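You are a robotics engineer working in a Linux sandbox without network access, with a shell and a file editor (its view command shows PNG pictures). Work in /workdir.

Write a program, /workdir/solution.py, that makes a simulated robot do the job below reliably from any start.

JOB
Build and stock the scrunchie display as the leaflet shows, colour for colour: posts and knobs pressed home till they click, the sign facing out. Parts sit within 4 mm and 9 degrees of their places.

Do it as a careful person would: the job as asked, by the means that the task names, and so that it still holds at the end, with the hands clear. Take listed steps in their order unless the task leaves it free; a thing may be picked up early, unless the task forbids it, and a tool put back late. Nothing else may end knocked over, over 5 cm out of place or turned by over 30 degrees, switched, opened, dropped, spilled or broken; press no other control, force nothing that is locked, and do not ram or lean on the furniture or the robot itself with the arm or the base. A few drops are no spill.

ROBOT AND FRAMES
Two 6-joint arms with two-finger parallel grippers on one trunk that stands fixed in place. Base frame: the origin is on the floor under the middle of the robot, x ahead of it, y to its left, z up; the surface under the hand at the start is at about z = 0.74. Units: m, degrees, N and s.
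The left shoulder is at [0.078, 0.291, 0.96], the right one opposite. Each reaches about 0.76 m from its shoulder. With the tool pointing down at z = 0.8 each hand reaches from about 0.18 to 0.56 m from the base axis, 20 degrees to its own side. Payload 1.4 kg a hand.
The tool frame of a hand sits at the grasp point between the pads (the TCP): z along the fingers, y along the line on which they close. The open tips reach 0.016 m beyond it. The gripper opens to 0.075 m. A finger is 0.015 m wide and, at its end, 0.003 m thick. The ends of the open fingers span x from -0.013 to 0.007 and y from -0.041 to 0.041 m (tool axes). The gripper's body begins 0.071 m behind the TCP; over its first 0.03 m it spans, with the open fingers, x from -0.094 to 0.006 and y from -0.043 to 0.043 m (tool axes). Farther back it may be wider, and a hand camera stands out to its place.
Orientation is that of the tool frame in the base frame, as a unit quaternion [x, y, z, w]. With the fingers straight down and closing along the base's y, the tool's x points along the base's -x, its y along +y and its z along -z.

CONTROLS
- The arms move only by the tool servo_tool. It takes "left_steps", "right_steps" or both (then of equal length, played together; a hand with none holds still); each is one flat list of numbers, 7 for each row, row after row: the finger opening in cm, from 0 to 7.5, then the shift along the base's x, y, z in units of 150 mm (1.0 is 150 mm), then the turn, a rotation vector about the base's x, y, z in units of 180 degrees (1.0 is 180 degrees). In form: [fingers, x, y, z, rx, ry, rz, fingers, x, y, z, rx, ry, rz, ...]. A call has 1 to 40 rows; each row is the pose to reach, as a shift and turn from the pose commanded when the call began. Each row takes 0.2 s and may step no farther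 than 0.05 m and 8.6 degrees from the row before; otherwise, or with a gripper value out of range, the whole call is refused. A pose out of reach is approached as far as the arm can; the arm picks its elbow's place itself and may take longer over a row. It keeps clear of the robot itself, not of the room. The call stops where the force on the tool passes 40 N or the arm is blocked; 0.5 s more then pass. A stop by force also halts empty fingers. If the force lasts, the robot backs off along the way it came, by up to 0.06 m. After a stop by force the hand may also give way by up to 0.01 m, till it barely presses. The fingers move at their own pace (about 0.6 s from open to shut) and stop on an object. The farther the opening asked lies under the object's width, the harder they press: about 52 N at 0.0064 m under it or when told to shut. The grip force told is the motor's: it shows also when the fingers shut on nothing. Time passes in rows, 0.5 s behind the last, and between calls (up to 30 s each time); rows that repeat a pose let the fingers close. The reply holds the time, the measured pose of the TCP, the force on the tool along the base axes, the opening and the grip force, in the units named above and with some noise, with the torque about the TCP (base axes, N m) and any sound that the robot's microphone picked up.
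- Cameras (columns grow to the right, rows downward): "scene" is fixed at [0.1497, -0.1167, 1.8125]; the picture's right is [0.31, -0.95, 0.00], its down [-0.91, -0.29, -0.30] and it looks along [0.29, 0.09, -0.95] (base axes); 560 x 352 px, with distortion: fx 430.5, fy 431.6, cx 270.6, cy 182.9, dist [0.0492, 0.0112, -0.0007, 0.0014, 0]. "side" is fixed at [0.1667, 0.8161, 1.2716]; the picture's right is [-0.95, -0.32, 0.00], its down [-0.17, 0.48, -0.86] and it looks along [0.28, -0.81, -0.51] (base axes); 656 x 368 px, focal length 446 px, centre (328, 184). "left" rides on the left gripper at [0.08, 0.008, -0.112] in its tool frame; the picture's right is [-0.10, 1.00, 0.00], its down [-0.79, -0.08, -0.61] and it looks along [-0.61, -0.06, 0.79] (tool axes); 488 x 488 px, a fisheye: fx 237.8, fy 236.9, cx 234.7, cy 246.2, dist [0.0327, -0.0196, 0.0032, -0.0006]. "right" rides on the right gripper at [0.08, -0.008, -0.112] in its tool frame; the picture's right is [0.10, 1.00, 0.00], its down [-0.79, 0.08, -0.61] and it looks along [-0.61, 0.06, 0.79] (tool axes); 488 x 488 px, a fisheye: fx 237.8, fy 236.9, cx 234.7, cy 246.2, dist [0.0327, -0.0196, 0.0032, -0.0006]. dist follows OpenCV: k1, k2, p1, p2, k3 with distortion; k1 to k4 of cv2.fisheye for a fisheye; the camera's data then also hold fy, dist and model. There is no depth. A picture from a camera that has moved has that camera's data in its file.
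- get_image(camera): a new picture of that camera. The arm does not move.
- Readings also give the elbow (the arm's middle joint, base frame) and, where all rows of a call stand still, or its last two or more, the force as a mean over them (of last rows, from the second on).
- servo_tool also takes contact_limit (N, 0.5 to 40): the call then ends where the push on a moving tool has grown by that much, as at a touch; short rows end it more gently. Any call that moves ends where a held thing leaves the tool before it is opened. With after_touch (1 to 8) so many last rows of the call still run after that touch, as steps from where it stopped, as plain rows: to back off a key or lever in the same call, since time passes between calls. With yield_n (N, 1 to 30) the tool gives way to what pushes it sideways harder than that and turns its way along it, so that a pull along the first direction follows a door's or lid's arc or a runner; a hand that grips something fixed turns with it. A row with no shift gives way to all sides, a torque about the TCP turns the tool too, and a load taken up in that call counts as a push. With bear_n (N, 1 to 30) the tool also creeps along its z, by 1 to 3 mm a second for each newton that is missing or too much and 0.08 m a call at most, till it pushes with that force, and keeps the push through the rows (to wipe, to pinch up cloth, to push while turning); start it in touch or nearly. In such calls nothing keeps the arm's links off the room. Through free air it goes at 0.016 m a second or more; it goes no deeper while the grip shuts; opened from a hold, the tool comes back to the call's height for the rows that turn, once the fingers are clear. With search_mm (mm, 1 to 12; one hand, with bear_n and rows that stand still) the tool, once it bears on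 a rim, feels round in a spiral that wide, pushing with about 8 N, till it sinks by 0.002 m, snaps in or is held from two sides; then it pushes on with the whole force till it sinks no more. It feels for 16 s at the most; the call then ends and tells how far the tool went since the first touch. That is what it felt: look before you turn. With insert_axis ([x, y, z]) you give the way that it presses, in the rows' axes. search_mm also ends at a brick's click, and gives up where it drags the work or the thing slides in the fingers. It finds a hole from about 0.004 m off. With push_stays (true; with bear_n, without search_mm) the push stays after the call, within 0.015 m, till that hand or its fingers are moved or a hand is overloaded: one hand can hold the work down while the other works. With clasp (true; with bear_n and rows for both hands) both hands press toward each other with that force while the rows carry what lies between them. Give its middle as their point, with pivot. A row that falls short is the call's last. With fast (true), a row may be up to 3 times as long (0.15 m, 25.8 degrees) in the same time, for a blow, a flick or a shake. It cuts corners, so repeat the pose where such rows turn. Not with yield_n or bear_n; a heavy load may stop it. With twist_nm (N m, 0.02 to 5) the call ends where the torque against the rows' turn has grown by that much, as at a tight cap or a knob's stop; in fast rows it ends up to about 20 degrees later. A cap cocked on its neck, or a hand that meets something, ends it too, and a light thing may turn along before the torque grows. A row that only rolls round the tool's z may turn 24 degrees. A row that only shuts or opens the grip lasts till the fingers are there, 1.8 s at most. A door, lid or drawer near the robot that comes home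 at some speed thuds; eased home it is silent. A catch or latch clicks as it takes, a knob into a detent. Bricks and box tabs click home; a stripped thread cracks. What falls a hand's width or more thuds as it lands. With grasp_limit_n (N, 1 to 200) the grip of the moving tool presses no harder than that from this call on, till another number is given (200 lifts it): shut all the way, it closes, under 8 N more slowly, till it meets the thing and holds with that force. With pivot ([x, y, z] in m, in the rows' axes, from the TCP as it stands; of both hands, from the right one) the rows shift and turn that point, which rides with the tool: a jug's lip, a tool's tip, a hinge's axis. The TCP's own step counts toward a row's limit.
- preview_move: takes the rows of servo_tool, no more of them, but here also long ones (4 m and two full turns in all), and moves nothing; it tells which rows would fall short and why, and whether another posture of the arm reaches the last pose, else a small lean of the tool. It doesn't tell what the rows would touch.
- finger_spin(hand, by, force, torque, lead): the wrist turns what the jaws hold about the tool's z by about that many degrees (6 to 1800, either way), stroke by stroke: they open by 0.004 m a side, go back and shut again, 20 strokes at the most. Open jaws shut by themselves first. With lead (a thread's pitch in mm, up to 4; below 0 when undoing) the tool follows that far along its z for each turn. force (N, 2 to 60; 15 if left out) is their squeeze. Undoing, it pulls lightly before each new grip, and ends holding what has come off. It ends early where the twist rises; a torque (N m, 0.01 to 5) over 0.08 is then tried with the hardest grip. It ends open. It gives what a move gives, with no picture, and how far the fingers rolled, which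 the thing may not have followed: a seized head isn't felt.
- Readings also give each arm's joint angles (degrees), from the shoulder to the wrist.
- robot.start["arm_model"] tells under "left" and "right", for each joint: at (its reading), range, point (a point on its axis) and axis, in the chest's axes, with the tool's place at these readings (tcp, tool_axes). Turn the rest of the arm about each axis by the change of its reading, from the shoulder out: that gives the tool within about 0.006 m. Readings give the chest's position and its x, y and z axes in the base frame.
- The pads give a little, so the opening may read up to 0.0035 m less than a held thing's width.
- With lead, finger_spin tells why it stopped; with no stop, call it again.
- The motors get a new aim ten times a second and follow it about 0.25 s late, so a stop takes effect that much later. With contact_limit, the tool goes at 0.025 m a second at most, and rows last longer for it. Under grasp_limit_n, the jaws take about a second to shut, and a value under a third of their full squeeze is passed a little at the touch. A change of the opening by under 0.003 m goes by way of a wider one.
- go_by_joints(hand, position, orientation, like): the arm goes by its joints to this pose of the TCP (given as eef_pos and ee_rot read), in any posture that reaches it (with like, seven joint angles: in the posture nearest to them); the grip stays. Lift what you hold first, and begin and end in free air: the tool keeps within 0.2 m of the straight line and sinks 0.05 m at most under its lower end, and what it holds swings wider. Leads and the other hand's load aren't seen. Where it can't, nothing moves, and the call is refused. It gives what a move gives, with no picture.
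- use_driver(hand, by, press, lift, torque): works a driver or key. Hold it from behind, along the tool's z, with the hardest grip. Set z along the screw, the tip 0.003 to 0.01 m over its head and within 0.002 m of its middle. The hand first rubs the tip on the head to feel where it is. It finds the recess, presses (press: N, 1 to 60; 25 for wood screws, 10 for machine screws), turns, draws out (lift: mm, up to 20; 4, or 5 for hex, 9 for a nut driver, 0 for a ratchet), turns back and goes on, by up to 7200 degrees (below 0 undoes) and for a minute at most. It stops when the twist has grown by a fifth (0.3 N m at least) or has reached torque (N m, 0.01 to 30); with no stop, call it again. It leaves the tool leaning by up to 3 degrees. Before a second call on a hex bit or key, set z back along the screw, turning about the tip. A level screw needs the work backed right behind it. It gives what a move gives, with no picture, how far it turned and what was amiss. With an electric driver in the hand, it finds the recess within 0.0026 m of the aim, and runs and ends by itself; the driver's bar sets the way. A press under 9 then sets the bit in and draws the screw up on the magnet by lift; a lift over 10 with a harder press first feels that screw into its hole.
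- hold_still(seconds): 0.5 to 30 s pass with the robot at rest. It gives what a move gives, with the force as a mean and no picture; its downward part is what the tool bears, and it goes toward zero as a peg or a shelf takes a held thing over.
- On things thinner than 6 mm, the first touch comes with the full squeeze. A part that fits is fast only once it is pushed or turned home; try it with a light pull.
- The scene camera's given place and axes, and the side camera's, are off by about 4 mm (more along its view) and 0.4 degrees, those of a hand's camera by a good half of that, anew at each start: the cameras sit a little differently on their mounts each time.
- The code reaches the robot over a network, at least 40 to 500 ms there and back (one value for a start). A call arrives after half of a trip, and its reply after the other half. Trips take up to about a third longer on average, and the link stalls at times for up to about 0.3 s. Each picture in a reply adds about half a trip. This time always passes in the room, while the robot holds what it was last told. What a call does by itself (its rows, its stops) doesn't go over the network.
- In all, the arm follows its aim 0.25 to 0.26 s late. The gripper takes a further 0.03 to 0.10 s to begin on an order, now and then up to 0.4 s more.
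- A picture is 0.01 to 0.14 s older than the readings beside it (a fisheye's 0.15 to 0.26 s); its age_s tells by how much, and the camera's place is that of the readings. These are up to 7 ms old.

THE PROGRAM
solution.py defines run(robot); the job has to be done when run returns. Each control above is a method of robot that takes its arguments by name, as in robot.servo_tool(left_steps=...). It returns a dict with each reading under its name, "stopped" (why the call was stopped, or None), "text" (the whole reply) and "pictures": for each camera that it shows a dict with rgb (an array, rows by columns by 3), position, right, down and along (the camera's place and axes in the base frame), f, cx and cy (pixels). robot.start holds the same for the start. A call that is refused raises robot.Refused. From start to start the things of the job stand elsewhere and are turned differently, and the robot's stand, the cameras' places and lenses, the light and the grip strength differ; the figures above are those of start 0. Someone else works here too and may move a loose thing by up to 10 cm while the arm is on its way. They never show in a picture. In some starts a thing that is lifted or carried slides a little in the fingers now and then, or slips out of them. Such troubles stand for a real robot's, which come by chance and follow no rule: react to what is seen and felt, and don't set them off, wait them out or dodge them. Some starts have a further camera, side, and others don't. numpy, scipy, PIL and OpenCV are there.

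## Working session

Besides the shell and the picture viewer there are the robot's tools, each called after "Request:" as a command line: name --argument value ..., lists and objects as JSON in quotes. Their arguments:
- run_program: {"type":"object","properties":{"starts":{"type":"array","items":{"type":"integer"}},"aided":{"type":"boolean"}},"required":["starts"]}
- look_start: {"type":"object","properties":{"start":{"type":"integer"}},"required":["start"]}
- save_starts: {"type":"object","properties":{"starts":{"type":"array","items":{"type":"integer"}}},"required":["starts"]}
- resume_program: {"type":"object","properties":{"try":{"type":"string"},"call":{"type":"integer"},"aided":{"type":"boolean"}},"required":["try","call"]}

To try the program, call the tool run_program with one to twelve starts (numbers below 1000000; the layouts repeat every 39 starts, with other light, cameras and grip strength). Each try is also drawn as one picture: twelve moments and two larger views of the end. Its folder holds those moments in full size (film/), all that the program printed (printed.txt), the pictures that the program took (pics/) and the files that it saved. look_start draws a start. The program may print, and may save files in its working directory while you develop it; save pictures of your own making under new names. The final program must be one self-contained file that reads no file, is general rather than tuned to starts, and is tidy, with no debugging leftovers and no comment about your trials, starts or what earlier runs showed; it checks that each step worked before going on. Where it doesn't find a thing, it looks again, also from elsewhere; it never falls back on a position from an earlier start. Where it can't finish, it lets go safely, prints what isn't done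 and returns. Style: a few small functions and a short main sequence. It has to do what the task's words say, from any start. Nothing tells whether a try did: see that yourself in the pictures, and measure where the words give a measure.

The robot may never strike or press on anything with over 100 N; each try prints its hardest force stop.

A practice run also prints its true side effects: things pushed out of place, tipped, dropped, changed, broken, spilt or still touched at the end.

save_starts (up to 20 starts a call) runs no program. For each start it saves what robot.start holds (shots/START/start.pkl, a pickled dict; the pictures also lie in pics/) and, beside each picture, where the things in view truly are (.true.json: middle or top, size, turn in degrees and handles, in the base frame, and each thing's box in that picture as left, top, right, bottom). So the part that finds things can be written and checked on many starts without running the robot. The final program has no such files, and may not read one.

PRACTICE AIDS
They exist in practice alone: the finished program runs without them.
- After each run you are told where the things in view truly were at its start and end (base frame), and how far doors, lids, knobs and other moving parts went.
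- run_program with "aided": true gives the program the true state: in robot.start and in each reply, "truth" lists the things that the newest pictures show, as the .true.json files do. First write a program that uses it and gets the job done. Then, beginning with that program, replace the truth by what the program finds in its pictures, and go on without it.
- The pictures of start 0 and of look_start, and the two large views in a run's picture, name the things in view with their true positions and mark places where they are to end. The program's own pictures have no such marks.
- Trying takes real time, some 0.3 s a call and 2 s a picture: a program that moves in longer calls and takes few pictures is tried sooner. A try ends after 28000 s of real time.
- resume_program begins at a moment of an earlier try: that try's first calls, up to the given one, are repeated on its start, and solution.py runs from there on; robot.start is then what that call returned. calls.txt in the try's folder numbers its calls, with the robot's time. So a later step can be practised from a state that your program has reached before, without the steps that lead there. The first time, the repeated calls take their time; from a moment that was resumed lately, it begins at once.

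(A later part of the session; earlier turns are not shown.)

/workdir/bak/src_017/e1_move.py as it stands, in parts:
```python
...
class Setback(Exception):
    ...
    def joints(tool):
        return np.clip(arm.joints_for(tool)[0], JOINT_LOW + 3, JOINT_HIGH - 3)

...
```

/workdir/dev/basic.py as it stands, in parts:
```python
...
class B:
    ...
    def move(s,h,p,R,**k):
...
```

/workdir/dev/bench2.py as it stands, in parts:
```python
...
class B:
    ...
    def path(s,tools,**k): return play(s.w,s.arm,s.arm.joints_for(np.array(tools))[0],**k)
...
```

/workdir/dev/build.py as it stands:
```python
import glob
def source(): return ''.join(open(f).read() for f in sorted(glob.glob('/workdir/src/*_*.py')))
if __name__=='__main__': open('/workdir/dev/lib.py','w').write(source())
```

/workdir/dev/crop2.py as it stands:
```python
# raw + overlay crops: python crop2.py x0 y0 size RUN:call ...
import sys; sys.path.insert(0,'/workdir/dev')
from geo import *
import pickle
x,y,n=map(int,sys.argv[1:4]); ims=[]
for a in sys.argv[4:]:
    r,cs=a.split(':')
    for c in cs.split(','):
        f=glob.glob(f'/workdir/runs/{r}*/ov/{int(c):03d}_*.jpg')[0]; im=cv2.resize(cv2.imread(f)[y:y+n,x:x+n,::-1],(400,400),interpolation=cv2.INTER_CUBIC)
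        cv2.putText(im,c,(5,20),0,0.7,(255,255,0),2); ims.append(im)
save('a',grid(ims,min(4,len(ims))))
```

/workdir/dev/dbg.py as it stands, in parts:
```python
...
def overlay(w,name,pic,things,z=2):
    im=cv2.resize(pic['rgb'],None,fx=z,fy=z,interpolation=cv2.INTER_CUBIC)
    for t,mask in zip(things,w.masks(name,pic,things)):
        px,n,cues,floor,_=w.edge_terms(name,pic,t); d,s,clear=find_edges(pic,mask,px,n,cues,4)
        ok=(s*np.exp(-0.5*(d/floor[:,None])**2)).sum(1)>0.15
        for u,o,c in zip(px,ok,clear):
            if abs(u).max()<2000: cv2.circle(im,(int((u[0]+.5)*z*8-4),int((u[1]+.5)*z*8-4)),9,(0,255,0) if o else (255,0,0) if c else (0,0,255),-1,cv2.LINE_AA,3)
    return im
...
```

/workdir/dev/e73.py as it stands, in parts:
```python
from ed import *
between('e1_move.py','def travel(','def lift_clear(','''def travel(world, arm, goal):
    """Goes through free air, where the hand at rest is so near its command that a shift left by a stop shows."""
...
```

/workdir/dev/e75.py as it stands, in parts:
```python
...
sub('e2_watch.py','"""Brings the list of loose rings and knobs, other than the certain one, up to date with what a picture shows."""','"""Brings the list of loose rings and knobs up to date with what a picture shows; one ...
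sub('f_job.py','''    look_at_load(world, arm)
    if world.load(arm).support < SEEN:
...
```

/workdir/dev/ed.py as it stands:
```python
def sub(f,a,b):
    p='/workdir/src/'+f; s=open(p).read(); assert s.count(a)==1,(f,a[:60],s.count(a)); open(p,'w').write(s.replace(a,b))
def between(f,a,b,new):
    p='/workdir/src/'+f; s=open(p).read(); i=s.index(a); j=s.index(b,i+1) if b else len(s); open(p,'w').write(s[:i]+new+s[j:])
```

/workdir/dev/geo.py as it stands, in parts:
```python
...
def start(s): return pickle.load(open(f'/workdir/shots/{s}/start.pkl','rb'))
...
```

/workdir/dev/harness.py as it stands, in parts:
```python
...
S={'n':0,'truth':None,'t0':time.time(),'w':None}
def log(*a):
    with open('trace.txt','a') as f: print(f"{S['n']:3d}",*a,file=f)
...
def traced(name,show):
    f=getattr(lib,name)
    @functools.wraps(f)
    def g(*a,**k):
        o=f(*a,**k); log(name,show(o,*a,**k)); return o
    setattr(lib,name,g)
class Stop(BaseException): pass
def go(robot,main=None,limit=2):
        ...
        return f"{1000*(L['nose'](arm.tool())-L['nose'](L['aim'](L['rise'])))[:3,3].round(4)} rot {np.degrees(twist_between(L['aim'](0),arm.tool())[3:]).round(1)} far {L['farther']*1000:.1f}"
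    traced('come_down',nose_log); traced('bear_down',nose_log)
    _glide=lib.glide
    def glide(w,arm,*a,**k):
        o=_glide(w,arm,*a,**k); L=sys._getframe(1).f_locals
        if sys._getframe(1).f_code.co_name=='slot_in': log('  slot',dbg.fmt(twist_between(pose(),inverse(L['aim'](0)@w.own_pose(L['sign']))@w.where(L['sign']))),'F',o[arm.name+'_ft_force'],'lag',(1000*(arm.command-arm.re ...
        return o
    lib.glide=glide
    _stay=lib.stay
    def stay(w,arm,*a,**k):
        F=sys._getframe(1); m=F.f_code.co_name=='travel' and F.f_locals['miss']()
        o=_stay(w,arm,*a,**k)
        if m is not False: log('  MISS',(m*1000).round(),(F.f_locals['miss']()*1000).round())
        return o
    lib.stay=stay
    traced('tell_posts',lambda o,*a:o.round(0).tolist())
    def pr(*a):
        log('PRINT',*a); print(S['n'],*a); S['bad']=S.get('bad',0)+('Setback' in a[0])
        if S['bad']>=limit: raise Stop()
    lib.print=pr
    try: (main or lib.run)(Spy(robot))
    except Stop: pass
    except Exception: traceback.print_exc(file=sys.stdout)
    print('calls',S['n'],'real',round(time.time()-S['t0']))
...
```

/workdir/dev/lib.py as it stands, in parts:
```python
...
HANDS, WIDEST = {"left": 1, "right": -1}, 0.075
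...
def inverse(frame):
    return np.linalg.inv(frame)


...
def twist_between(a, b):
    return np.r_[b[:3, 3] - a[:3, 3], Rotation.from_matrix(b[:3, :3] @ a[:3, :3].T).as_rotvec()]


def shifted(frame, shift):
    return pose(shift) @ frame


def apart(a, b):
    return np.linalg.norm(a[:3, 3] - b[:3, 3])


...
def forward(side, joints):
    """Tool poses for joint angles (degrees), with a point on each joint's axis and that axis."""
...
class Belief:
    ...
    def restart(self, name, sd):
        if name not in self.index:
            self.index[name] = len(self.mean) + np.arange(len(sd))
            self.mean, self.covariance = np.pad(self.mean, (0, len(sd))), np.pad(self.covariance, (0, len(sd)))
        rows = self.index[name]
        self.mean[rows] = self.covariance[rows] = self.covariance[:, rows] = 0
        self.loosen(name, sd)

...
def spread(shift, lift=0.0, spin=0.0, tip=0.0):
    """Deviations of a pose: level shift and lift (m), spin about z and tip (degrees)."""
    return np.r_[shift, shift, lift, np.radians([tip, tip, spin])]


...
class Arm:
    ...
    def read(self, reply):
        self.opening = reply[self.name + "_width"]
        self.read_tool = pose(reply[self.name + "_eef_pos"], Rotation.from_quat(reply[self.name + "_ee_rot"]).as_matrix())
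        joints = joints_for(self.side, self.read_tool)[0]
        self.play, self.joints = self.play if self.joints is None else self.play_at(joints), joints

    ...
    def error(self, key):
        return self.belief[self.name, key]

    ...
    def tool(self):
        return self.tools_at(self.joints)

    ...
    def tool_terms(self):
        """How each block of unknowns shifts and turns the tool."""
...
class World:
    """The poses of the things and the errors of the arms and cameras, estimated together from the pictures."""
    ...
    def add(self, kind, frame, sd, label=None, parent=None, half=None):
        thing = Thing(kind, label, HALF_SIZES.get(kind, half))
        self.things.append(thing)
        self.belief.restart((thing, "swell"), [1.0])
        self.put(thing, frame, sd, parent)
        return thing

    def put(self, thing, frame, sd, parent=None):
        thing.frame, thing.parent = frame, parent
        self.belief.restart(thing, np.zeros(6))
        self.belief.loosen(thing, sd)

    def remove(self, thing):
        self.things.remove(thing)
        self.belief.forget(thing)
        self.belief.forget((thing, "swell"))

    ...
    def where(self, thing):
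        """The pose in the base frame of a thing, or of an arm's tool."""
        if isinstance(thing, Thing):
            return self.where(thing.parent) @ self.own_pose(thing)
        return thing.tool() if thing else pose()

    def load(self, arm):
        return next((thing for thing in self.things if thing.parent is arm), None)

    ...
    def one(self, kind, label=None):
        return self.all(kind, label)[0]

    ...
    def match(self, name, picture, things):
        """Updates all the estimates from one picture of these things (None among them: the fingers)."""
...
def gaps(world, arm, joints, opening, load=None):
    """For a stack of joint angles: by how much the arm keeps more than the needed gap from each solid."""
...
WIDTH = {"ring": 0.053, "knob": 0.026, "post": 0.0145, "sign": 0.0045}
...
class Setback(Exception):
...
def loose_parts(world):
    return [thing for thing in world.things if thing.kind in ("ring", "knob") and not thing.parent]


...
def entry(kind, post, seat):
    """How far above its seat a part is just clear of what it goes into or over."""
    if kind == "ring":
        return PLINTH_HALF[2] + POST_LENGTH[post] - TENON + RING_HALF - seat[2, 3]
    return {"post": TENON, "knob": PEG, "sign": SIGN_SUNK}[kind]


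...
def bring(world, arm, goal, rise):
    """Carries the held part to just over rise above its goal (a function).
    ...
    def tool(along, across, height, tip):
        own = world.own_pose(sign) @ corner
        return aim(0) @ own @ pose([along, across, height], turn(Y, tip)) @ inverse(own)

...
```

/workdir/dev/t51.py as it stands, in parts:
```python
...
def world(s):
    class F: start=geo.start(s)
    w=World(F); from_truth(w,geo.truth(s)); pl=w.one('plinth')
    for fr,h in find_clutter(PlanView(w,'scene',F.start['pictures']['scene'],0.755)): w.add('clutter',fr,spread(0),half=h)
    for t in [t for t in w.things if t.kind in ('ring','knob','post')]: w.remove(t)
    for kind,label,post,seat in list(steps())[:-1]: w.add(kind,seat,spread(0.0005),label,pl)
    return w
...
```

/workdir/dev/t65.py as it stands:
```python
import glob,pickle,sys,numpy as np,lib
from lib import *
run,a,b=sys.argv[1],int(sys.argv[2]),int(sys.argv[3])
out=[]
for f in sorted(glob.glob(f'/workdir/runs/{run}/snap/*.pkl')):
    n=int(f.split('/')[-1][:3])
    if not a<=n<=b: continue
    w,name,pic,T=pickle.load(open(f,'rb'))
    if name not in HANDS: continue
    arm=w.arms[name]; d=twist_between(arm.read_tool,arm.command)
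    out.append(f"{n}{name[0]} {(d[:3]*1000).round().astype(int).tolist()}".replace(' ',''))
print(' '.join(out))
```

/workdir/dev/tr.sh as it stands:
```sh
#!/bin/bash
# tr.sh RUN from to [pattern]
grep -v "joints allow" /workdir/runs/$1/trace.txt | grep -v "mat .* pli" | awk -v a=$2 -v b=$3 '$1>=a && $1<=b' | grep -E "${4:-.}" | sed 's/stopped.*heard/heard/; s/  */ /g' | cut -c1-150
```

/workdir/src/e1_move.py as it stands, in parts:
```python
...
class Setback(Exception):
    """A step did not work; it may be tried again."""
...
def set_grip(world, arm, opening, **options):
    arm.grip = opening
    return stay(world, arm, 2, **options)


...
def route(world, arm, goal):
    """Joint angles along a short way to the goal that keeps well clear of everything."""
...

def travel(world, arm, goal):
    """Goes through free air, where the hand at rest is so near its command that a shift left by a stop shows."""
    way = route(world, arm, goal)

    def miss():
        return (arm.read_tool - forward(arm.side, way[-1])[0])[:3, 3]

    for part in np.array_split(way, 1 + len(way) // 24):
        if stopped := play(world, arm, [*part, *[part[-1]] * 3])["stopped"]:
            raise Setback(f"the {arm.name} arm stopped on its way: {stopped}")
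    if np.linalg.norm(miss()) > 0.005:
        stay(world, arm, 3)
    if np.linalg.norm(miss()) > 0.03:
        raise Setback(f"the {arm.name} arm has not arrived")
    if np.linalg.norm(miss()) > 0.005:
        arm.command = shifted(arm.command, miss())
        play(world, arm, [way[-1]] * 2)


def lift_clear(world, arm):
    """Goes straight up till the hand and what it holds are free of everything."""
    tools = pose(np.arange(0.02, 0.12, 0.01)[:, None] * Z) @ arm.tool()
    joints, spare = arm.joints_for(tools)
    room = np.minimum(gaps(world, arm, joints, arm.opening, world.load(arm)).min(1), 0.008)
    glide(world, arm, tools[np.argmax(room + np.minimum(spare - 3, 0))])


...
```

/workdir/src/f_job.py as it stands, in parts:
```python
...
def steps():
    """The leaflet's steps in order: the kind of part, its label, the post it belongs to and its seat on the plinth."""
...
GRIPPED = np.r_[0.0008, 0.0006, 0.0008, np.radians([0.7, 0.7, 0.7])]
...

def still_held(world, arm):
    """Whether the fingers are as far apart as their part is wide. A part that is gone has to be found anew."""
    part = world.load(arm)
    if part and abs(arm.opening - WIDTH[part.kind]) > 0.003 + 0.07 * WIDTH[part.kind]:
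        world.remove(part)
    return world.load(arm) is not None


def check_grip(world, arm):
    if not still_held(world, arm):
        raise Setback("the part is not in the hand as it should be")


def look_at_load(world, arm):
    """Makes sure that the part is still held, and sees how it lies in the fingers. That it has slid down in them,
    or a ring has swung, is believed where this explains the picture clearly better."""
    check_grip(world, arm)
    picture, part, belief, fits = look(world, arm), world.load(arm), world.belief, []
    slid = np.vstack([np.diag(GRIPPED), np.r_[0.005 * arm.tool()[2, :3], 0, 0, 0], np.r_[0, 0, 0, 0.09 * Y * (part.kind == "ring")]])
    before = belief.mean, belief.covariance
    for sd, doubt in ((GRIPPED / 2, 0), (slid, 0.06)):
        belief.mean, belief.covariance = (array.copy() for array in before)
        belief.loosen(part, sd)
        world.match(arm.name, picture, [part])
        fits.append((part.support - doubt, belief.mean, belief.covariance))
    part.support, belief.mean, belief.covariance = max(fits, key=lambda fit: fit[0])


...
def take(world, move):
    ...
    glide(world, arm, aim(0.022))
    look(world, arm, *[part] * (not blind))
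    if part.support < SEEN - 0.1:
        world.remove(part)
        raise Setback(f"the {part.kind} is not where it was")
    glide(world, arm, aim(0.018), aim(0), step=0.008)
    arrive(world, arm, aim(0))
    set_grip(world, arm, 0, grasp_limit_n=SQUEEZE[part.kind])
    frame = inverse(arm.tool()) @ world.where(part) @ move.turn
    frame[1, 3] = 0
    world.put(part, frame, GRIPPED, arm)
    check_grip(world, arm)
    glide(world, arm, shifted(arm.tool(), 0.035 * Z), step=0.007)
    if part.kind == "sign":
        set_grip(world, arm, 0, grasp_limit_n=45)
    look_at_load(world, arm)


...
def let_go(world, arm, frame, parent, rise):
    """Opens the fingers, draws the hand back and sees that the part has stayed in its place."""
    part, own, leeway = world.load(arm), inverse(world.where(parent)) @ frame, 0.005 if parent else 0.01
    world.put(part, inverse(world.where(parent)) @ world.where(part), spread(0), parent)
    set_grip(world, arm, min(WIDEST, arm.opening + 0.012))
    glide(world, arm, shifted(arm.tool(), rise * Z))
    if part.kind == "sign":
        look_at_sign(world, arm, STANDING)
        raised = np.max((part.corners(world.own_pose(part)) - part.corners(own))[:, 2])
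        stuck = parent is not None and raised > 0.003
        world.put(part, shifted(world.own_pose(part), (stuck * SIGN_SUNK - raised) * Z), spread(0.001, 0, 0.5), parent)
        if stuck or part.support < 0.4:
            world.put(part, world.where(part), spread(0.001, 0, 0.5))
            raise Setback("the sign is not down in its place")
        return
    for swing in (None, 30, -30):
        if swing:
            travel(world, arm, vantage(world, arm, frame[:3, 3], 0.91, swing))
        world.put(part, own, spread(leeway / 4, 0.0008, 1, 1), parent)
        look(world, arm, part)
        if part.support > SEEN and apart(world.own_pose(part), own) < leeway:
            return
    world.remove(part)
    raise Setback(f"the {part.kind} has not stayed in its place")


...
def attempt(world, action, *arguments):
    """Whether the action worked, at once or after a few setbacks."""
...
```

Request:
run_program --starts '[63,64]' --aided true

```text
start 63: the program ran to its end; ended at 1224 s after 660 calls; force stops 0; side effects: none; picture: runs/032_start63/film.png
truly, at the start (base frame, m): display plinth middle [0.446, -0.011, 0.766], turned 159.0 degrees; pink sample scrunchie middle [0.357, 0.345, 0.76], turned 122.0 degrees; green sample scrunchie middle [0.524, -0.198, 0.762], turned 90.0 degrees; green sample scrunchie middle [0.456, 0.152, 0.762], turned -94.0 degrees; cream sample scrunchie middle [0.417, -0.414, 0.75], turned -154.0 degrees; pink sample scrunchie middle [0.638, 0.349, 0.759], turned -116.0 degrees; gold sample scrunchie middle [0.354, -0.17, 0.762], turned -107.0 degrees; gold sample scrunchie middle [0.676, 0.249, 0.762], turned -60.0 degrees; green sample scrunchie middle [0.557, -0.361, 0.762], turned -19.0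 degrees; cream sample scrunchie middle [0.536, 0.25, 0.762], turned 137.0 degrees; name sign middle [0.617, -0.145, 0.778], turned -90.0 degrees; short post middle [0.617, 0.02, 0.79], turned -90.0 degrees; post knob middle [0.633, -0.396, 0.753], turned 12.0 degrees; tall post middle [0.617, -0.04, 0.81], turned -90.0 degrees; post knob middle [0.392, -0.326, 0.764], turned 90.0 degrees; medium post middle [0.617, 0.08, 0.8], turned -90.0 degrees
truly, at the end (base frame, m): display plinth middle [0.446, -0.011, 0.766], turned 159.0 degrees; pink sample scrunchie middle [0.514, -0.055, 0.79], turned -12.0 degrees; green sample scrunchie middle [0.515, -0.055, 0.809], turned 108.0 degrees; green sample scrunchie middle [0.441, -0.026, 0.79], turned -115.0 degrees; cream sample scrunchie middle [0.44, -0.027, 0.809], turned -14.0 degrees; pink sample scrunchie middle [0.441, -0.025, 0.829], turned 173.0 degrees; gold sample scrunchie middle [0.365, 0.004, 0.79], turned -25.0 degrees; gold sample scrunchie middle [0.439, -0.025, 0.848], turned -80.0 degrees; green sample scrunchie middle [0.366, 0.004, 0.809], turned 90.0 degrees; cream sample scrunchie middle [0.367, 0.004, 0.829], turned 117.0 degrees; name sign middle [0.459, 0.024, 0.792], turned 159.0 degrees; short post middle [0.515, -0.055, 0.798], turned -117.0 degrees; post knob middle [0.44, -0.026, 0.877], turned 165.0 degrees; tall post middle [0.44, -0.026, 0.818], turned -102.0 degrees; post knob middle [0.515, -0.055, 0.837], turned 119.0 degrees; medium post middle [0.366, 0.003, 0.808], turned -114.0 degrees
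111 Setback: the left arm has not arrived
201 Setback: the ring is not where it was
calls 660 real 1960

start 64: the program ran to its end; ended at 1168 s after 630 calls; force stops 0; side effects: none; picture: runs/032_start64/film.png
truly, at the start (base frame, m): display plinth middle [0.524, 0.107, 0.766], turned -89.0 degrees; pink sample scrunchie middle [0.332, 0.29, 0.762], turned 176.0 degrees; green sample scrunchie middle [0.339, 0.033, 0.762], turned -8.0 degrees; green sample scrunchie middle [0.48, 0.469, 0.75], turned -62.0 degrees; cream sample scrunchie middle [0.328, -0.191, 0.762], turned -20.0 degrees; pink sample scrunchie middle [0.644, 0.374, 0.762], turned 20.0 degrees; gold sample scrunchie middle [0.317, -0.111, 0.762], turned -97.0 degrees; gold sample scrunchie middle [0.393, 0.114, 0.762], turned -157.0 degrees; green sample scrunchie middle [0.629, -0.14, 0.762], turned 28.0 degrees; cream sample scrunchie middle [0.441, 0.277, 0.762], turned -90.0 degrees; name sign middle [0.617, -0.045, 0.778], turned -90.0 degrees; short post middle [0.617, 0.12, 0.79], turned -90.0 degrees; post knob middle [0.435, -0.017, 0.764], turned 157.0 degrees; tall post middle [0.617, 0.06, 0.81], turned -90.0 degrees; post knob middle [0.619, -0.23, 0.764], turned 30.0 degrees; medium post middle [0.617, 0.18, 0.8], turned -90.0 degrees
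truly, at the end (base frame, m): display plinth middle [0.524, 0.107, 0.766], turned -89.0 degrees; pink sample scrunchie middle [0.539, 0.187, 0.79], turned -152.0 degrees; green sample scrunchie middle [0.54, 0.188, 0.809], turned 65.0 degrees; green sample scrunchie middle [0.541, 0.107, 0.79], turned -177.0 degrees; cream sample scrunchie middle [0.54, 0.106, 0.809], turned -1.0 degrees; pink sample scrunchie middle [0.539, 0.106, 0.829], turned -39.0 degrees; gold sample scrunchie middle [0.54, 0.106, 0.848], turned -55.0 degrees; gold sample scrunchie middle [0.541, 0.026, 0.79], turned -128.0 degrees; green sample scrunchie middle [0.542, 0.028, 0.809], turned 25.0 degrees; cream sample scrunchie middle [0.54, 0.028, 0.829], turned -99.0 degrees; name sign middle [0.617, -0.045, 0.778], turned -90.0 degrees; short post middle [0.539, 0.187, 0.798], turned -89.0 degrees; post knob middle [0.539, 0.187, 0.837], turned 160.0 degrees; tall post middle [0.54, 0.107, 0.818], turned -89.0 degrees; post knob middle [0.541, 0.027, 0.857], turned 71.0 degrees; medium post middle [0.541, 0.027, 0.808], turned -99.0 degrees
410 Setback: things have moved about the knob
531 Setback: the part is not in the hand as it should be
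570 Setback: no such sign is to be seen
600 Setback: no such sign is to be seen
630 Setback: no such sign is to be seen
calls 630 real 1868
```

```bash
cd /workdir/dev; ./tr.sh 032_start64 515 540; echo; ./tr.sh 032_start64 400 411;  echo; ./tr.sh 032_start63 100 118; grep -E "^1(0[89]|1[01]) .*text" ../runs/032_start63/trace.txt | cut -c1-300; ./tr.sh 032_start63 192 208; ls ../runs/032_start64/ov | grep "^5[123]"
```

```text
518 right sig 0.83/1.0 [ 0.8 -0.2 0.4][-0.1 0. -0.1] err [16.4 1.9 0.4] tilt 0/0
520 MISS [ 4. 1. 15.] [ 3. 1. 11.]
523 right sig 0.81/1.0 [ 1.4 0.3 -0.1][0.1 0.2 0.2] err [17.8 2.3 0.3] tilt 0/0
523 sightings []
526 right sig 0.54/1.0 [ 0.1 -0.4 0.1][-0.2 0.3 0.5] err [17.9 1.9 0.4] tilt 0/1
531 servo right {'grasp_limit_n': 10} heard None w 0.0 F [-10.1, -1.0, 0.8] []
531 PRINT Setback: the part is not in the hand as it should be
537 MISS [-2. -0. -8.] [-2. -0. -8.]
540 sightings []

401 right kno 0.84/1.0 [-0.6 -0.2 -0.3][0. 0. 0.] 
404 right kno 0.83/1.0 [ 1.6 0.4 -0.2][0. 0. 0.] 
404 plan_move knob None at [ 0.45 -0.016 0.763] cost 4.5 left tilt 15 direct
410 left kno 0.07/1.0 [-0.1 0.7 -0. ][0. 0. 0.] 
410 sightings ['knob 0.92 0.460,-0.106']
410 PRINT Setback: things have moved about the knob

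102 left pos 0.81/1.0 [ 0. -0.1 -0.2][-0. -0. -0.] err [-8.9 -2.3 -0.3] tilt 0/0
106 servo left {'grasp_limit_n': 200} heard None w 0.0141 F [3.1, -1.3, -0.3] []
109 left pos 0.76/0.4 [ 0.2 -0.2 0.5][-0.5 0.3 0. ] err [-9.1 -2. -1.1] tilt 1/1
109 left pos 0.76/0.4 [-0. -0.1 0.8][-0.6 0.4 0. ] err [-9.4 -1.8 -0.8] tilt 1/1
110 text ["left hand out of reach, approached as far as the arm can: row 4 (row 4: the arm can't take that pose from this posture; short by 0.004 m an
111 MISS [260. 79. 123.] [255. 81. 107.]
111 PRINT Setback: the left arm has not arrived
116 MISS [-5. 0. -7.] [-5. 0. -8.]
110    text ["left hand out of reach, approached as far as the arm can: row 4 (row 4: the arm can't take that pose from this posture; short by 0.004 m and 0.0 degrees)"]
195 left rin 0.79/0.9 [-0. 0.7 -0.1][-0. -0.1 -0. ] err [-9.2 -1.6 -0.4] tilt 0/0
195 plan_move ring gold at [ 0.344 -0.174 0.762] cost 5.5 left tilt 30 direct
198 left rin 0.81/1.0 [ 1.5 0.5 -0.1][0. 0. 0.] err [-8.3 -3.4 -0.4] tilt 0/0
198 sightings ['gold 1.83 0.346,-0.176']
201 left rin 0.14/1.0 [-0.2 -0.1 0.3][0. 0. 0.] err [ 5.5 46.5 -0.1] tilt 0/0
201 PRINT Setback: the ring is not where it was
208 sightings ['gold 1.34 0.332,-0.224', 'green 1.04 0.518,-0.200', 'gold 0.96 0.668,0.248', 'green 0.91 0.550,-0.364', 'knob 0.88 0.384,-0.332', 'pin
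208 plan_move ring gold at [ 0.332 -0.224 0.762] cost 6.0 right tilt 15 direct
512_right.jpg
518_right.jpg
523_right.jpg
526_right.jpg
```

```bash
cd /workdir/dev; export OMP_NUM_THREADS=1 OPENBLAS_NUM_THREADS=1; grep -E "^5(1[2-9]|2[0-9]|3[01]) " ../runs/032_start64/trace.txt | grep -E "plan_move|text|mat|kno" | cut -c1-200; python t65.py 032_start64 500 530; cat > t74.py <<'EOF'
import glob,pickle,sys,re,numpy as np,lib
from lib import *
np.set_printoptions(suppress=True,precision=3,linewidth=150)
for c in (523,526):
    w,name,pic,T=pickle.load(open(f'/workdir/runs/032_start64/snap/{c}_right.pkl','rb')); arm=w.arms[name]
    print(arm.joints.round(),arm.tool()[:3,3],'z',arm.tool()[:3,2],'y',arm.tool()[:3,1],w.where(w.one('sign'))[:3,3],arm.opening)
print([(x['name'][:6],(w.where(w.one('plinth'))[:3,3]-x['centre']).round(4)) for x in T if 'plinth' in x['name']])
EOF
python t74.py; python crop2.py 170 100 620 032_start64:518,523,526
```

```text
512     right [ 0.2 -0.2  0.1][ 0.  -0.1 -0.1] mat 0.58/0.3  pli 0.59/0.7  rac 0.76/0.2 
512     right  kno 0.81/0.8 [0.  0.3 0.1][ 0. -0.  0.] err [15.8  2.7 -0.4] tilt 0/0
512 plan_move sign None at [ 0.633 -0.043  0.778] cost 17.3 right tilt 60 relay
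518     right [0.1 0.6 0.4][ 0.1  0.1 -0. ] mat 0.87/0.3  pli 0.66/0.7  rac 0.77/0.2 
523     right [-3.2  0.3 -0.1][-0.1  0.2  0.3] mat 0.51/0.4  pli 0.41/0.5  rac 0.50/0.9 
526     right [-0.4  0.  -0.4][-0.4  0.4  0.1] mat 0.35/0.5  pli 0.59/0.3  rac 0.10/0.5 
501r[3,2,4] 504r[4,1,-1] 512r[4,2,7] 518r[-1,0,-4] 523r[0,0,-1] 526r[5,0,15]
[ 13.  72.  37.  43.  36. -66.] [ 0.634 -0.057  0.843] z [ 0.135  0.869 -0.477] y [-0.96  -0.004 -0.28 ] [ 0.633 -0.043  0.778] 0.0296
[ 13.  80.  30.  44.  36. -66.] [ 0.633 -0.057  0.799] z [ 0.112  0.866 -0.488] y [-0.972 -0.006 -0.235] [ 0.635 -0.043  0.778] 0.0296
[('displa', array([0.015, 0.002, 0.   ]))]
```

View /workdir/tmp/a.png

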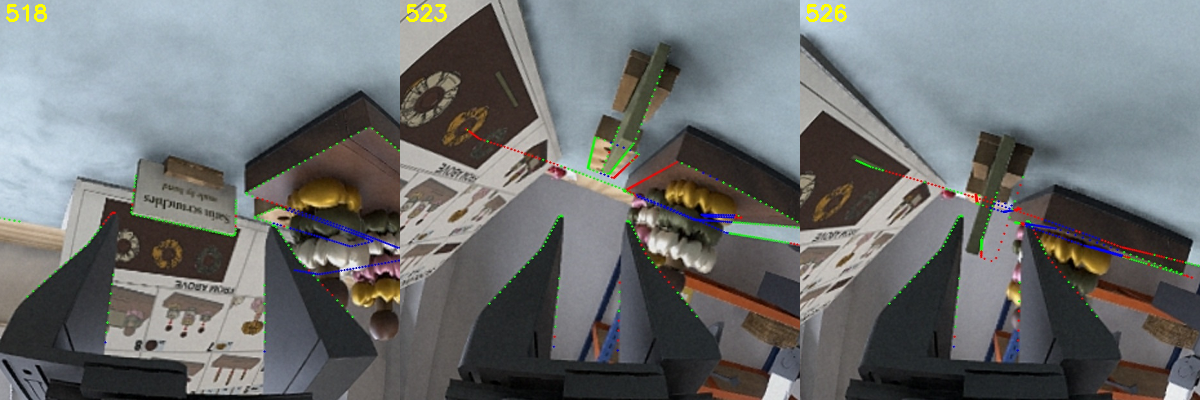

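```bash
cd /workdir/dev; export OMP_NUM_THREADS=1 OPENBLAS_NUM_THREADS=1; cat signonly.py; cat t56.py; cat > t75.py <<'EOF'
import glob,pickle,sys,re,numpy as np,lib,cv2
from lib import *
np.set_printoptions(suppress=True,precision=3,linewidth=150)
for c in (523,526):
    w,name,pic,T=pickle.load(open(f'/workdir/runs/032_start64/snap/{c}_right.pkl','rb')); arm=w.arms[name]
    names=['table','leaflet']+[t.kind for t in w.things if not t.held]+['stand','sight']
    g=gaps(w,arm,arm.joints[None],0.03)[0]; print([(names[k],round(g[k],3)) for k in np.argsort(g)[:4]])
    terms=arm.tool_terms(); J=np.zeros((6,len(w.belief.mean)))
    for k,b in terms.items(): J[:,w.belief.index[k]]=b
    J[:3,w.belief.index[w.one('rack')][:3]]-=np.eye(3)
    print('sd',np.sqrt(np.diag(J@w.belief.covariance@J.T))*[1000,1000,1000,57,57,57])
print({k:np.degrees(arm.error(k)).round(1) for k in ('zero','sag','backlash')})
EOF
python t75.py
```

```text
import sys; sys.path.insert(0,'/workdir/dev')
import harness, lib
from harness import *
def main(robot):
    w=World(robot); lib.attempt(w,lib.prepare); S_=list(lib.steps())
    lib.attempt(w,lib.fit,*S_[-1])
def run(robot): harness.go(robot,main,2)
from t51 import *
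import time
def desc(m):
    h=m.hold; return f"c{m.cost:.0f} {m.arm.name[0]} lean {np.degrees(np.arcsin(m.turn[2,1])):.0f} tilt {np.degrees(np.arctan2(-h[2,0],-h[2,2])):.0f} x {1000*place(h,PAD)[0]:.0f}"
def job(s):
    w=world(s); pl=w.where(w.one('plinth')); sg=w.one('sign'); goal=pl@list(steps())[-1][3]; out=f'{s}:'; t0=time.time()
    m=plan_move(w,[sg],goal,0.0305)
    if m.goal is not goal:
        out+=f" RELAY {desc(m)} to {m.goal[:2,3].round(2)} {np.degrees(np.arctan2(m.goal[1,0],m.goal[0,0])):.0f} t{time.time()-t0:.0f}"; w.put(sg,m.goal,spread(0)); m=plan_move(w,[sg],goal,0.0305); out+=' '+desc(m)
    return out+" "+desc(m) if m.cost>8 or "RELAY" in out else ""
    for e in (1,-1):
        k=pose(SIGN_HALF*[e,0,-1]); c.append(float(stroke_cost(w,m.arm,goal@k@pose([-e*0.006,0,0.003],turn(Y,7*e))@inverse(k)@m.hold,0.012,0.015)))
    near=min(c) if abs(x)<0.005 else c[int(x<0)]
    return out+f" x{1000*x:.0f} {np.round(c,1)}" if near>3 or 'RELAY' in out else ''
with Pool(2) as p: print('\n'.join(filter(None,p.map(job,range(39)))))
[('sign', np.float64(0.025)), ('mat', np.float64(0.053)), ('holder', np.float64(0.058)), ('plinth', np.float64(0.063))]
sd [1.166 0.994 0.93  0.229 0.225 0.324]
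[('sign', np.float64(0.008)), ('mat', np.float64(0.009)), ('holder', np.float64(0.015)), ('table', np.float64(0.021))]
sd [1.175 0.979 0.926 0.226 0.224 0.322]
{'zero': array([-0.3,  1.1, -0.9, -5.5, -1.5, -3.2]), 'sag': array([ 0. ,  0.6,  1.1,  2.3, -0.8,  0. ]), 'backlash': array([-0.1, -0. , -0. , -0.1, -0.1, -0. ])}
```

```bash
cd /workdir/dev; export OMP_NUM_THREADS=1 OPENBLAS_NUM_THREADS=1; cat > t76.py <<'EOF'
import glob,pickle,sys,re,numpy as np,lib,cv2,dbg
from lib import *
ims=[]
for c in (523,526):
  for sd in ((0.0008,0.2),(0.003,0.8),(0.006,1.5)):
    w,name,pic,T=pickle.load(open(f'/workdir/runs/032_start64/snap/{c}_right.pkl','rb')); arm=w.arms[name]; t0=arm.tool(); sg=w.one('sign')
    w.belief.restart((name,'wobble'),spread(sd[0],sd[0],sd[1],sd[1])); th=[None,w.one('mat'),w.one('plinth'),w.one('rack'),sg]
    w.match(name,pic,th); print(c,sd,dbg.fmt(twist_between(t0,arm.tool())),[round(float(t.support),2) for t in th[1:]])
    if sd[0]!=0.003: ims.append(cv2.resize(dbg.overlay(w,name,pic,th)[120:620,230:730],(400,400)))
cv2.imwrite('/workdir/tmp/a.png',np.hstack(ims)[:,:,::-1])
EOF
python t76.py
```

```text
523 (0.0008, 0.2) [-3.2  0.2 -0.2][-0.1  0.3  0.2] [0.51, 0.41, 0.75, 0.62]
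523 (0.003, 0.8) [-4.1  2.  -0.6][-0.1  0.3  0.1] [0.51, 0.42, 0.55, 0.72]
523 (0.006, 1.5) [-5.7 -0.3  0.4][-0.1  0.   0.2] [0.51, 0.39, 0.8, 0.81]
526 (0.0008, 0.2) [-0.5  0.1 -0.6][-0.4  0.5 -0.1] [0.36, 0.57, 0.16, 0.53]
526 (0.003, 0.8) [-2.5  0.5  0. ][-0.6  0.3  1.4] [0.36, 0.67, 0.5, 0.21]
526 (0.006, 1.5) [-2.8 -8.5  0.8][-0.7  0.2  1.4] [0.37, 0.69, 0.47, 0.16]
```

View /workdir/tmp/a.png

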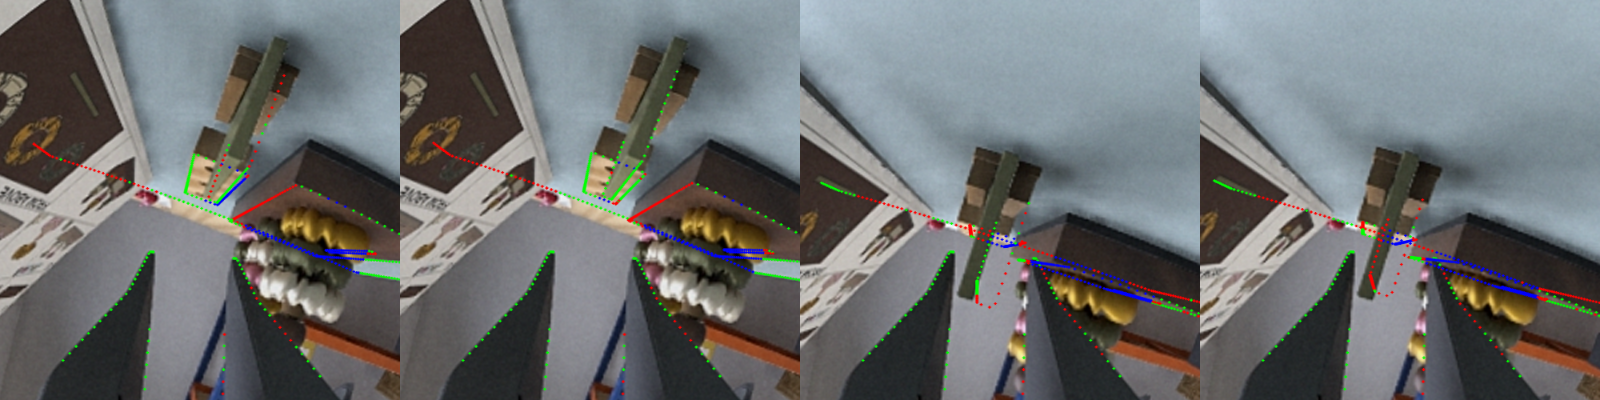

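```bash
cd /workdir/dev; export OMP_NUM_THREADS=1 OPENBLAS_NUM_THREADS=1; cat > e76.py <<'EOF'
from ed import *
between('e1_move.py','def travel(','def lift_clear(','''def travel(world, arm, goal):
    """Goes through free air to the goal; where a row has fallen short, the way is planned anew from there."""
    for _ in range(3):
        way = route(world, arm, goal)
        for part in np.array_split(way, 1 + len(way) // 24):
            if stopped := play(world, arm, [*part, *[part[-1]] * 3])["stopped"]:
                raise Setback(f"the {arm.name} arm stopped on its way: {stopped}")
            if apart(arm.read_tool, forward(arm.side, part[-1])[0]) > 0.03:
                break
        else:
            return
    raise Setback(f"the {arm.name} arm does not get there")


''')
between('f_job.py','def still_held(','def look_at_load(','''def grips(arm, part):
    """Whether the fingers are as far apart as the part is wide."""
    return abs(arm.opening - WIDTH[part.kind]) < 0.003 + 0.07 * WIDTH[part.kind]


def still_held(world, arm):
    """A part that is gone from the fingers has to be found anew."""
    if world.load(arm) and not grips(arm, world.load(arm)):
        world.remove(world.load(arm))
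    return world.load(arm) is not None


''')
sub('f_job.py','''    check_grip(world, arm)
    picture, part,''','''    if not still_held(world, arm):
        raise Setback("the part has slipped out of the fingers")
    picture, part,''')
sub('f_job.py','''        world.remove(part)
        raise Setback(f"the {part.kind} is not where it was")''','''        if part in loose_parts(world):
            world.remove(part)
        raise Setback(f"the {part.kind} is not where it was")''')
sub('f_job.py','''    frame = inverse(arm.tool()) @ world.where(part) @ move.turn
''','''    if not grips(arm, part):
        raise Setback(f"the fingers have missed the {part.kind}")
    frame = inverse(arm.tool()) @ world.where(part) @ move.turn
''')
sub('f_job.py','''    world.put(part, frame, GRIPPED, arm)
    check_grip(world, arm)
''','''    world.put(part, frame, GRIPPED, arm)
''')
sub('f_job.py','''    set_grip(world, arm, min(WIDEST, arm.opening + 0.012))
    glide(world, arm, shifted(arm.tool(), rise * Z))
''','''    set_grip(world, arm, min(WIDEST, arm.opening + 0.012))
    if parent and part.kind in ("post", "knob"):
        arm.command = arm.read_tool  # the push ended by a stop, and only the freed hand shows where that left it
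    glide(world, arm, shifted(arm.tool(), rise * Z))
''')
EOF
python e76.py; python build.py; python - <<'EOF'
s=open('/workdir/dev/harness.py').read()
i=s.index("    _stay=lib.stay"); j=s.index("    traced('tell_posts'")
s=s[:i]+"""    _play=lib.play
    def play(w,arm,path,**k):
        o=_play(w,arm,path,**k); F=sys._getframe(1); who=F.f_code.co_name
        if who=='glide': who=sys._getframe(3).f_code.co_name
        m=(arm.read_tool-forward(arm.side,np.array(path[-1]))[0])[:3,3]*1000
        if S.get('all') or np.linalg.norm(m)>6 and who in ('travel','take','arrive'): log('  MISS',who,m.round(),'j',arm.joints.round(),'dj',(arm.joints-path[-1]).round(1),'F',o[arm.name+'_ft_force'])
        return o
    lib.play=play
"""+s[j:]
open('/workdir/dev/harness.py','w').write(s)
EOF
cat > signfake.py <<'EOF'
import sys; sys.path.insert(0,'/workdir/dev')
import harness, lib
from harness import *
def main(robot):
    w=World(robot); lib.attempt(w,lib.prepare); S_=list(lib.steps()); pl=w.one('plinth')
    for k,l,p,seat in S_[:-1]: w.add(k,seat,spread(0),l,pl)
    S['all']=1
    lib.attempt(w,lib.fit,*S_[-1])
def run(robot): harness.go(robot,main,3)
EOF
cat > ../solution.py <<'EOF'
import sys; sys.path.insert(0,'/workdir/dev'); from signfake import run
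EOF
```

```text
(no output)
```

Request:
run_program --starts '[64,25]' --aided true

```text
start 64: the program ran to its end; ended at 203 s after 96 calls; force stops 0; side effects: none; picture: runs/033_start64/film.png
truly, at the start (base frame, m): display plinth middle [0.524, 0.107, 0.766], turned -89.0 degrees; pink sample scrunchie middle [0.332, 0.29, 0.762], turned 176.0 degrees; green sample scrunchie middle [0.339, 0.033, 0.762], turned -8.0 degrees; green sample scrunchie middle [0.48, 0.469, 0.75], turned -62.0 degrees; cream sample scrunchie middle [0.328, -0.191, 0.762], turned -20.0 degrees; pink sample scrunchie middle [0.644, 0.374, 0.762], turned 20.0 degrees; gold sample scrunchie middle [0.317, -0.111, 0.762], turned -97.0 degrees; gold sample scrunchie middle [0.393, 0.114, 0.762], turned -157.0 degrees; green sample scrunchie middle [0.629, -0.14, 0.762], turned 28.0 degrees; cream sample scrunchie middle [0.441, 0.277, 0.762], turned -90.0 degrees; name sign middle [0.617, -0.045, 0.778], turned -90.0 degrees; short post middle [0.617, 0.12, 0.79], turned -90.0 degrees; post knob middle [0.435, -0.017, 0.764], turned 157.0 degrees; tall post middle [0.617, 0.06, 0.81], turned -90.0 degrees; post knob middle [0.619, -0.23, 0.764], turned 30.0 degrees; medium post middle [0.617, 0.18, 0.8], turned -90.0 degrees
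truly, at the end (base frame, m): display plinth middle [0.524, 0.107, 0.766], turned -89.0 degrees; pink sample scrunchie middle [0.332, 0.29, 0.762], turned 176.0 degrees; green sample scrunchie middle [0.339, 0.033, 0.762], turned -8.0 degrees; green sample scrunchie middle [0.48, 0.469, 0.75], turned -62.0 degrees; cream sample scrunchie middle [0.328, -0.191, 0.762], turned -20.0 degrees; pink sample scrunchie middle [0.644, 0.374, 0.762], turned 20.0 degrees; gold sample scrunchie middle [0.317, -0.111, 0.762], turned -97.0 degrees; gold sample scrunchie middle [0.393, 0.114, 0.762], turned -157.0 degrees; green sample scrunchie middle [0.629, -0.14, 0.762], turned 28.0 degrees; cream sample scrunchie middle [0.441, 0.277, 0.762], turned -90.0 degrees; name sign middle [0.487, 0.107, 0.792], turned -89.0 degrees; short post middle [0.617, 0.12, 0.79], turned -90.0 degrees; post knob middle [0.435, -0.017, 0.764], turned 157.0 degrees; tall post middle [0.617, 0.06, 0.81], turned -90.0 degrees; post knob middle [0.619, -0.23, 0.764], turned 30.0 degrees; medium post middle [0.617, 0.18, 0.8], turned -90.0 degrees
calls 96 real 293

start 25: the program ran to its end; ended at 201 s after 98 calls; force stops 0; side effects: none; picture: runs/033_start25/film.png
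truly, at the start (base frame, m): display plinth middle [0.524, 0.107, 0.766], turned -89.0 degrees; pink sample scrunchie middle [0.332, 0.29, 0.762], turned 176.0 degrees; green sample scrunchie middle [0.339, 0.033, 0.762], turned -8.0 degrees; green sample scrunchie middle [0.48, 0.469, 0.75], turned -62.0 degrees; cream sample scrunchie middle [0.328, -0.191, 0.762], turned -20.0 degrees; pink sample scrunchie middle [0.644, 0.374, 0.762], turned 20.0 degrees; gold sample scrunchie middle [0.317, -0.111, 0.762], turned -97.0 degrees; gold sample scrunchie middle [0.393, 0.114, 0.762], turned -157.0 degrees; green sample scrunchie middle [0.629, -0.14, 0.762], turned 28.0 degrees; cream sample scrunchie middle [0.441, 0.277, 0.762], turned -90.0 degrees; name sign middle [0.617, -0.045, 0.778], turned -90.0 degrees; short post middle [0.617, 0.12, 0.79], turned -90.0 degrees; post knob middle [0.435, -0.017, 0.764], turned 157.0 degrees; tall post middle [0.617, 0.06, 0.81], turned -90.0 degrees; post knob middle [0.619, -0.23, 0.764], turned 30.0 degrees; medium post middle [0.617, 0.18, 0.8], turned -90.0 degrees
truly, at the end (base frame, m): display plinth middle [0.524, 0.107, 0.766], turned -89.0 degrees; pink sample scrunchie middle [0.332, 0.29, 0.762], turned 176.0 degrees; green sample scrunchie middle [0.339, 0.033, 0.762], turned -8.0 degrees; green sample scrunchie middle [0.48, 0.469, 0.75], turned -62.0 degrees; cream sample scrunchie middle [0.328, -0.191, 0.762], turned -20.0 degrees; pink sample scrunchie middle [0.644, 0.374, 0.762], turned 20.0 degrees; gold sample scrunchie middle [0.317, -0.111, 0.762], turned -97.0 degrees; gold sample scrunchie middle [0.393, 0.114, 0.762], turned -157.0 degrees; green sample scrunchie middle [0.629, -0.14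, 0.762], turned 28.0 degrees; cream sample scrunchie middle [0.441, 0.277, 0.762], turned -90.0 degrees; name sign middle [0.487, 0.107, 0.792], turned -89.0 degrees; short post middle [0.617, 0.12, 0.79], turned -90.0 degrees; post knob middle [0.435, -0.017, 0.764], turned 157.0 degrees; tall post middle [0.617, 0.06, 0.81], turned -90.0 degrees; post knob middle [0.619, -0.23, 0.764], turned 30.0 degrees; medium post middle [0.617, 0.18, 0.8], turned -90.0 degrees
calls 98 real 291
```

```bash
cd /workdir/dev; ./tr.sh 033_start64 34 54 | grep -v sight | cut -c1-140; grep -E "^ ?(3[6-9]|4[0-9]) .*mat " ../runs/033_start64/trace.txt | cut -c1-120; ./tr.sh 033_start25 34 52 "MISS|plan"| cut -c1-140
```

```text
 34 MISS travel [ 2. -0. 0.] j [-14. 18. 99. 43. 90. -1.] dj [-0. 0.1 -0.2 -0.2 -0.2 0.1] F [-3.2, -0.4, -0.6]
 35 MISS travel [1. 1. 1.] j [24. 40. 89. 15. 91. 3.] dj [ 0. 0. -0.2 0.1 -0. 0.3] F [-1.5, -0.4, -0.1]
 37 right sig 0.82/1.0 [0.8 0.1 0.4][-0.1 0. -0. ] err [15.2 2.2 0.4] tilt 0/0
 38 MISS travel [1. 0. 4.] j [ 16. 66. 39. 49. 58. -69.] dj [ 0. -0.3 -0.3 0.2 -0. 0.3] F [2.9, 0.7, 1.4]
 40 right sig 0.84/1.0 [-0.5 0.1 0.1][ 0. -0.3 -0.1] err [14.8 2.3 0.5] tilt 0/0
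 41 MISS take [-0. -1. -2.] j [ 16. 68. 44. 43. 58. -69.] dj [-0.1 0.2 -0. 0. 0. 0. ] F [9.0, 1.6, -1.1]
 43 right sig 0.74/1.0 [-0. 0.1 0. ][ 0. -0. 0.1] err [14.9 2.4 0.5] tilt 0/0
 44 MISS take [-0. 0. -1.] j [ 16. 69. 46. 39. 58. -69.] dj [ 0. 0. 0.1 -0.1 0. -0. ] F [0.1, 0.3, -0.1]
 45 servo right {'grasp_limit_n': 10} heard None w 0.0048 F [-2.0, -1.3, 2.1] []
 46 MISS take [ 1. -1. 1.] j [ 16. 67. 43. 47. 57. -69.] dj [-0.1 -0.2 0.1 0. 0.1 -0.4] F [-0.9, -0.8, -1.3]
 47 servo right {'grasp_limit_n': 45} heard None w 0.0041 F [1.2, -0.5, -0.3] []
 49 right sig 0.68/0.4 [-0.8 0.2 0.1][ 0. 0.8 -0.6] err [14.9 2.8 -2.7] tilt 18/20
 49 right sig 0.79/0.3 [-1.1 0.4 2.6][-0.1 1.2 -0.7] err [14.5 3. -0.1] tilt 18/19
 50 MISS travel [-1. -1. -2.] j [ 51. 51. 76. 26. 65. -28.] dj [ 0. -0.1 0.5 -0.2 0.1 0.2] F [0.6, 1.0, 0.2]
 52 right sig 0.83/0.3 [-0.1 0.1 0. ][0. 0.6 0.2] err [12.6 2.1 -0.1] tilt 2/1
 52 right sig 0.83/0.3 [-0.1 0.1 0. ][0. 0.8 0.2] err [12.5 2.1 -0.1] tilt 2/1
 53 MISS touch_down [ 1. 1. 10.] j [ 51. 53. 78. 20. 66. -28.] dj [-0. -1.2 -0.2 0.8 -0. -0. ] F [-1.1, -2.3, 5.0]
 54 MISS touch_down [0. 0. 1.] j [ 51. 53. 79. 20. 66. -28.] dj [-0. -0.1 0.1 -0.2 -0. 0.3] F [1.5, 0.1, 0.5]
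 37     right [-1.4 -1.1  1. ][-0.  -0.1 -0. ] mat 0.84/0.2  pli 0.79/0.7  rac 0.82/0.1 
 40     right [-2.1 -0.4  0.4][0.  0.  0.2] mat 0.44/0.3  pli 0.69/0.4  rac 0.84/0.6 
 43     right [ 0.7 -1.   0.3][-0.2 -0.1 -0. ] mat 0.31/0.2  pli 0.74/0.3  rac 0.83/0.7 
 49     right [ 0.   0.1 -0.1][-0. -0.  0.] mat 0.46/0.3  pli 0.68/0.4  rac 0.63/0.1 
 34 MISS travel [ 1. -1. 0.] j [-13. 18. 99. 44. 91. 1.] dj [ 0. 0.2 -0.2 -0.1 0.3 0. ] F [0.1, 0.0, 0.6]
 35 MISS travel [1. 1. 0.] j [24. 41. 89. 16. 91. 3.] dj [ 0. 0.2 -0.3 0. 0. 0. ] F [-1.5, -1.1, 0.5]
 38 MISS travel [ 0. -0. 0.] j [ 16. 67. 37. 51. 58. -69.] dj [-0. 0.6 -1.3 0.9 0.1 0.1] F [5.3, 2.0, 1.2]
 41 MISS take [-1. 2. -3.] j [ 16. 69. 42. 45. 58. -69.] dj [ 0.1 0.4 -0. -0.1 -0.2 -0.1] F [-1.0, -0.2, 0.4]
 44 MISS take [-2. -1. -2.] j [ 16. 70. 45. 41. 59. -69.] dj [ 0.1 -0.1 0.6 -0.1 0.4 0.2] F [-1.1, 0.0, 0.5]
 45 MISS arrive [-1. -1. -3.] j [ 16. 70. 43. 42. 58. -69.] dj [ 0. 0.5 -0.6 0.8 0.3 -0. ] F [-4.8, -1.0, 0.2]
 47 MISS take [-0. 1. -5.] j [ 16. 68. 40. 49. 57. -68.] dj [ 0.2 0.3 0.3 -0.6 0.3 -0.2] F [2.9, 1.4, -1.1]
 51 MISS travel [-2. -1. -4.] j [ 50. 52. 73. 29. 64. -28.] dj [ 0.1 0.2 0.4 -0.2 0.1 0. ] F [-1.3, -0.9, -0.1]
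```

```bash
cd /workdir/dev; export OMP_NUM_THREADS=1 OPENBLAS_NUM_THREADS=1; grep -h plan_move ../runs/033*/trace.txt; cat > t77.py <<'EOF'
import glob,pickle,sys,re,numpy as np,lib
from lib import *
np.set_printoptions(suppress=True,precision=3,linewidth=150)
w,name,pic,T=pickle.load(open('/workdir/runs/032_start63/snap/109_left.pkl','rb')); arm=w.arms[name]
lib.picture_from=lambda w,n:pic; look_at_load(w,arm); print(arm.joints.round(1))
def tr(w,arm,goal):
    way=route(w,arm,goal); print(len(way)); print(np.c_[way,forward(arm.side,way)[0][:,:3,3]*1000][:7].round(1)); raise SystemExit
lib.travel=tr
st=list(steps())[2]; bring(w,arm,lambda:w.where(w.one('plinth'))@st[3],entry('post',st[2],st[3]))
EOF
python t77.py; python -c "
import pickle;s=pickle.load(open('/workdir/shots/24/start.pkl','rb'));print([j['range'] for j in s['arm_model']['left']['joints']] if 'joints' in s['arm_model']['left'] else s['arm_model']['left'].keys())"
```

```text
 33 plan_move sign None at [ 0.623 -0.048  0.778] cost 19.1 right tilt 40 relay
 61 plan_move sign None at [0.359 0.189 0.774] cost 3.1 left tilt 40 direct
 33 plan_move sign None at [ 0.631 -0.043  0.778] cost 19.0 right tilt 40 relay
 60 plan_move sign None at [0.363 0.195 0.774] cost 3.1 left tilt 40 direct
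[22.4 56.4 54.6 32.1 90.9 -1. ]
17
[[ 22.4  55.9  49.9  36.6  90.8  -1.  618.   73.1 881.7]
 [ 22.4  55.4  45.3  41.1  90.8  -1.  619.   72.9 907.8]
 [ 22.4  54.9  40.6  45.6  90.8  -1.  618.1  73.4 933.7]
 [ 22.4  54.4  36.   50.1  90.8  -1.  615.2  74.7 959.3]
 [ 25.   49.5  43.4  47.8  91.   -0.8 593.2  55.  965.5]
 [ 27.7  44.6  50.9  45.4  91.3  -0.6 568.8  37.7 970.4]
 [ 30.3  39.7  58.3  43.1  91.5  -0.4 542.4  23.1 973.8]]
dict_keys(['at', 'range', 'point', 'axis', 'slides', 'tcp', 'tool_axes'])
```

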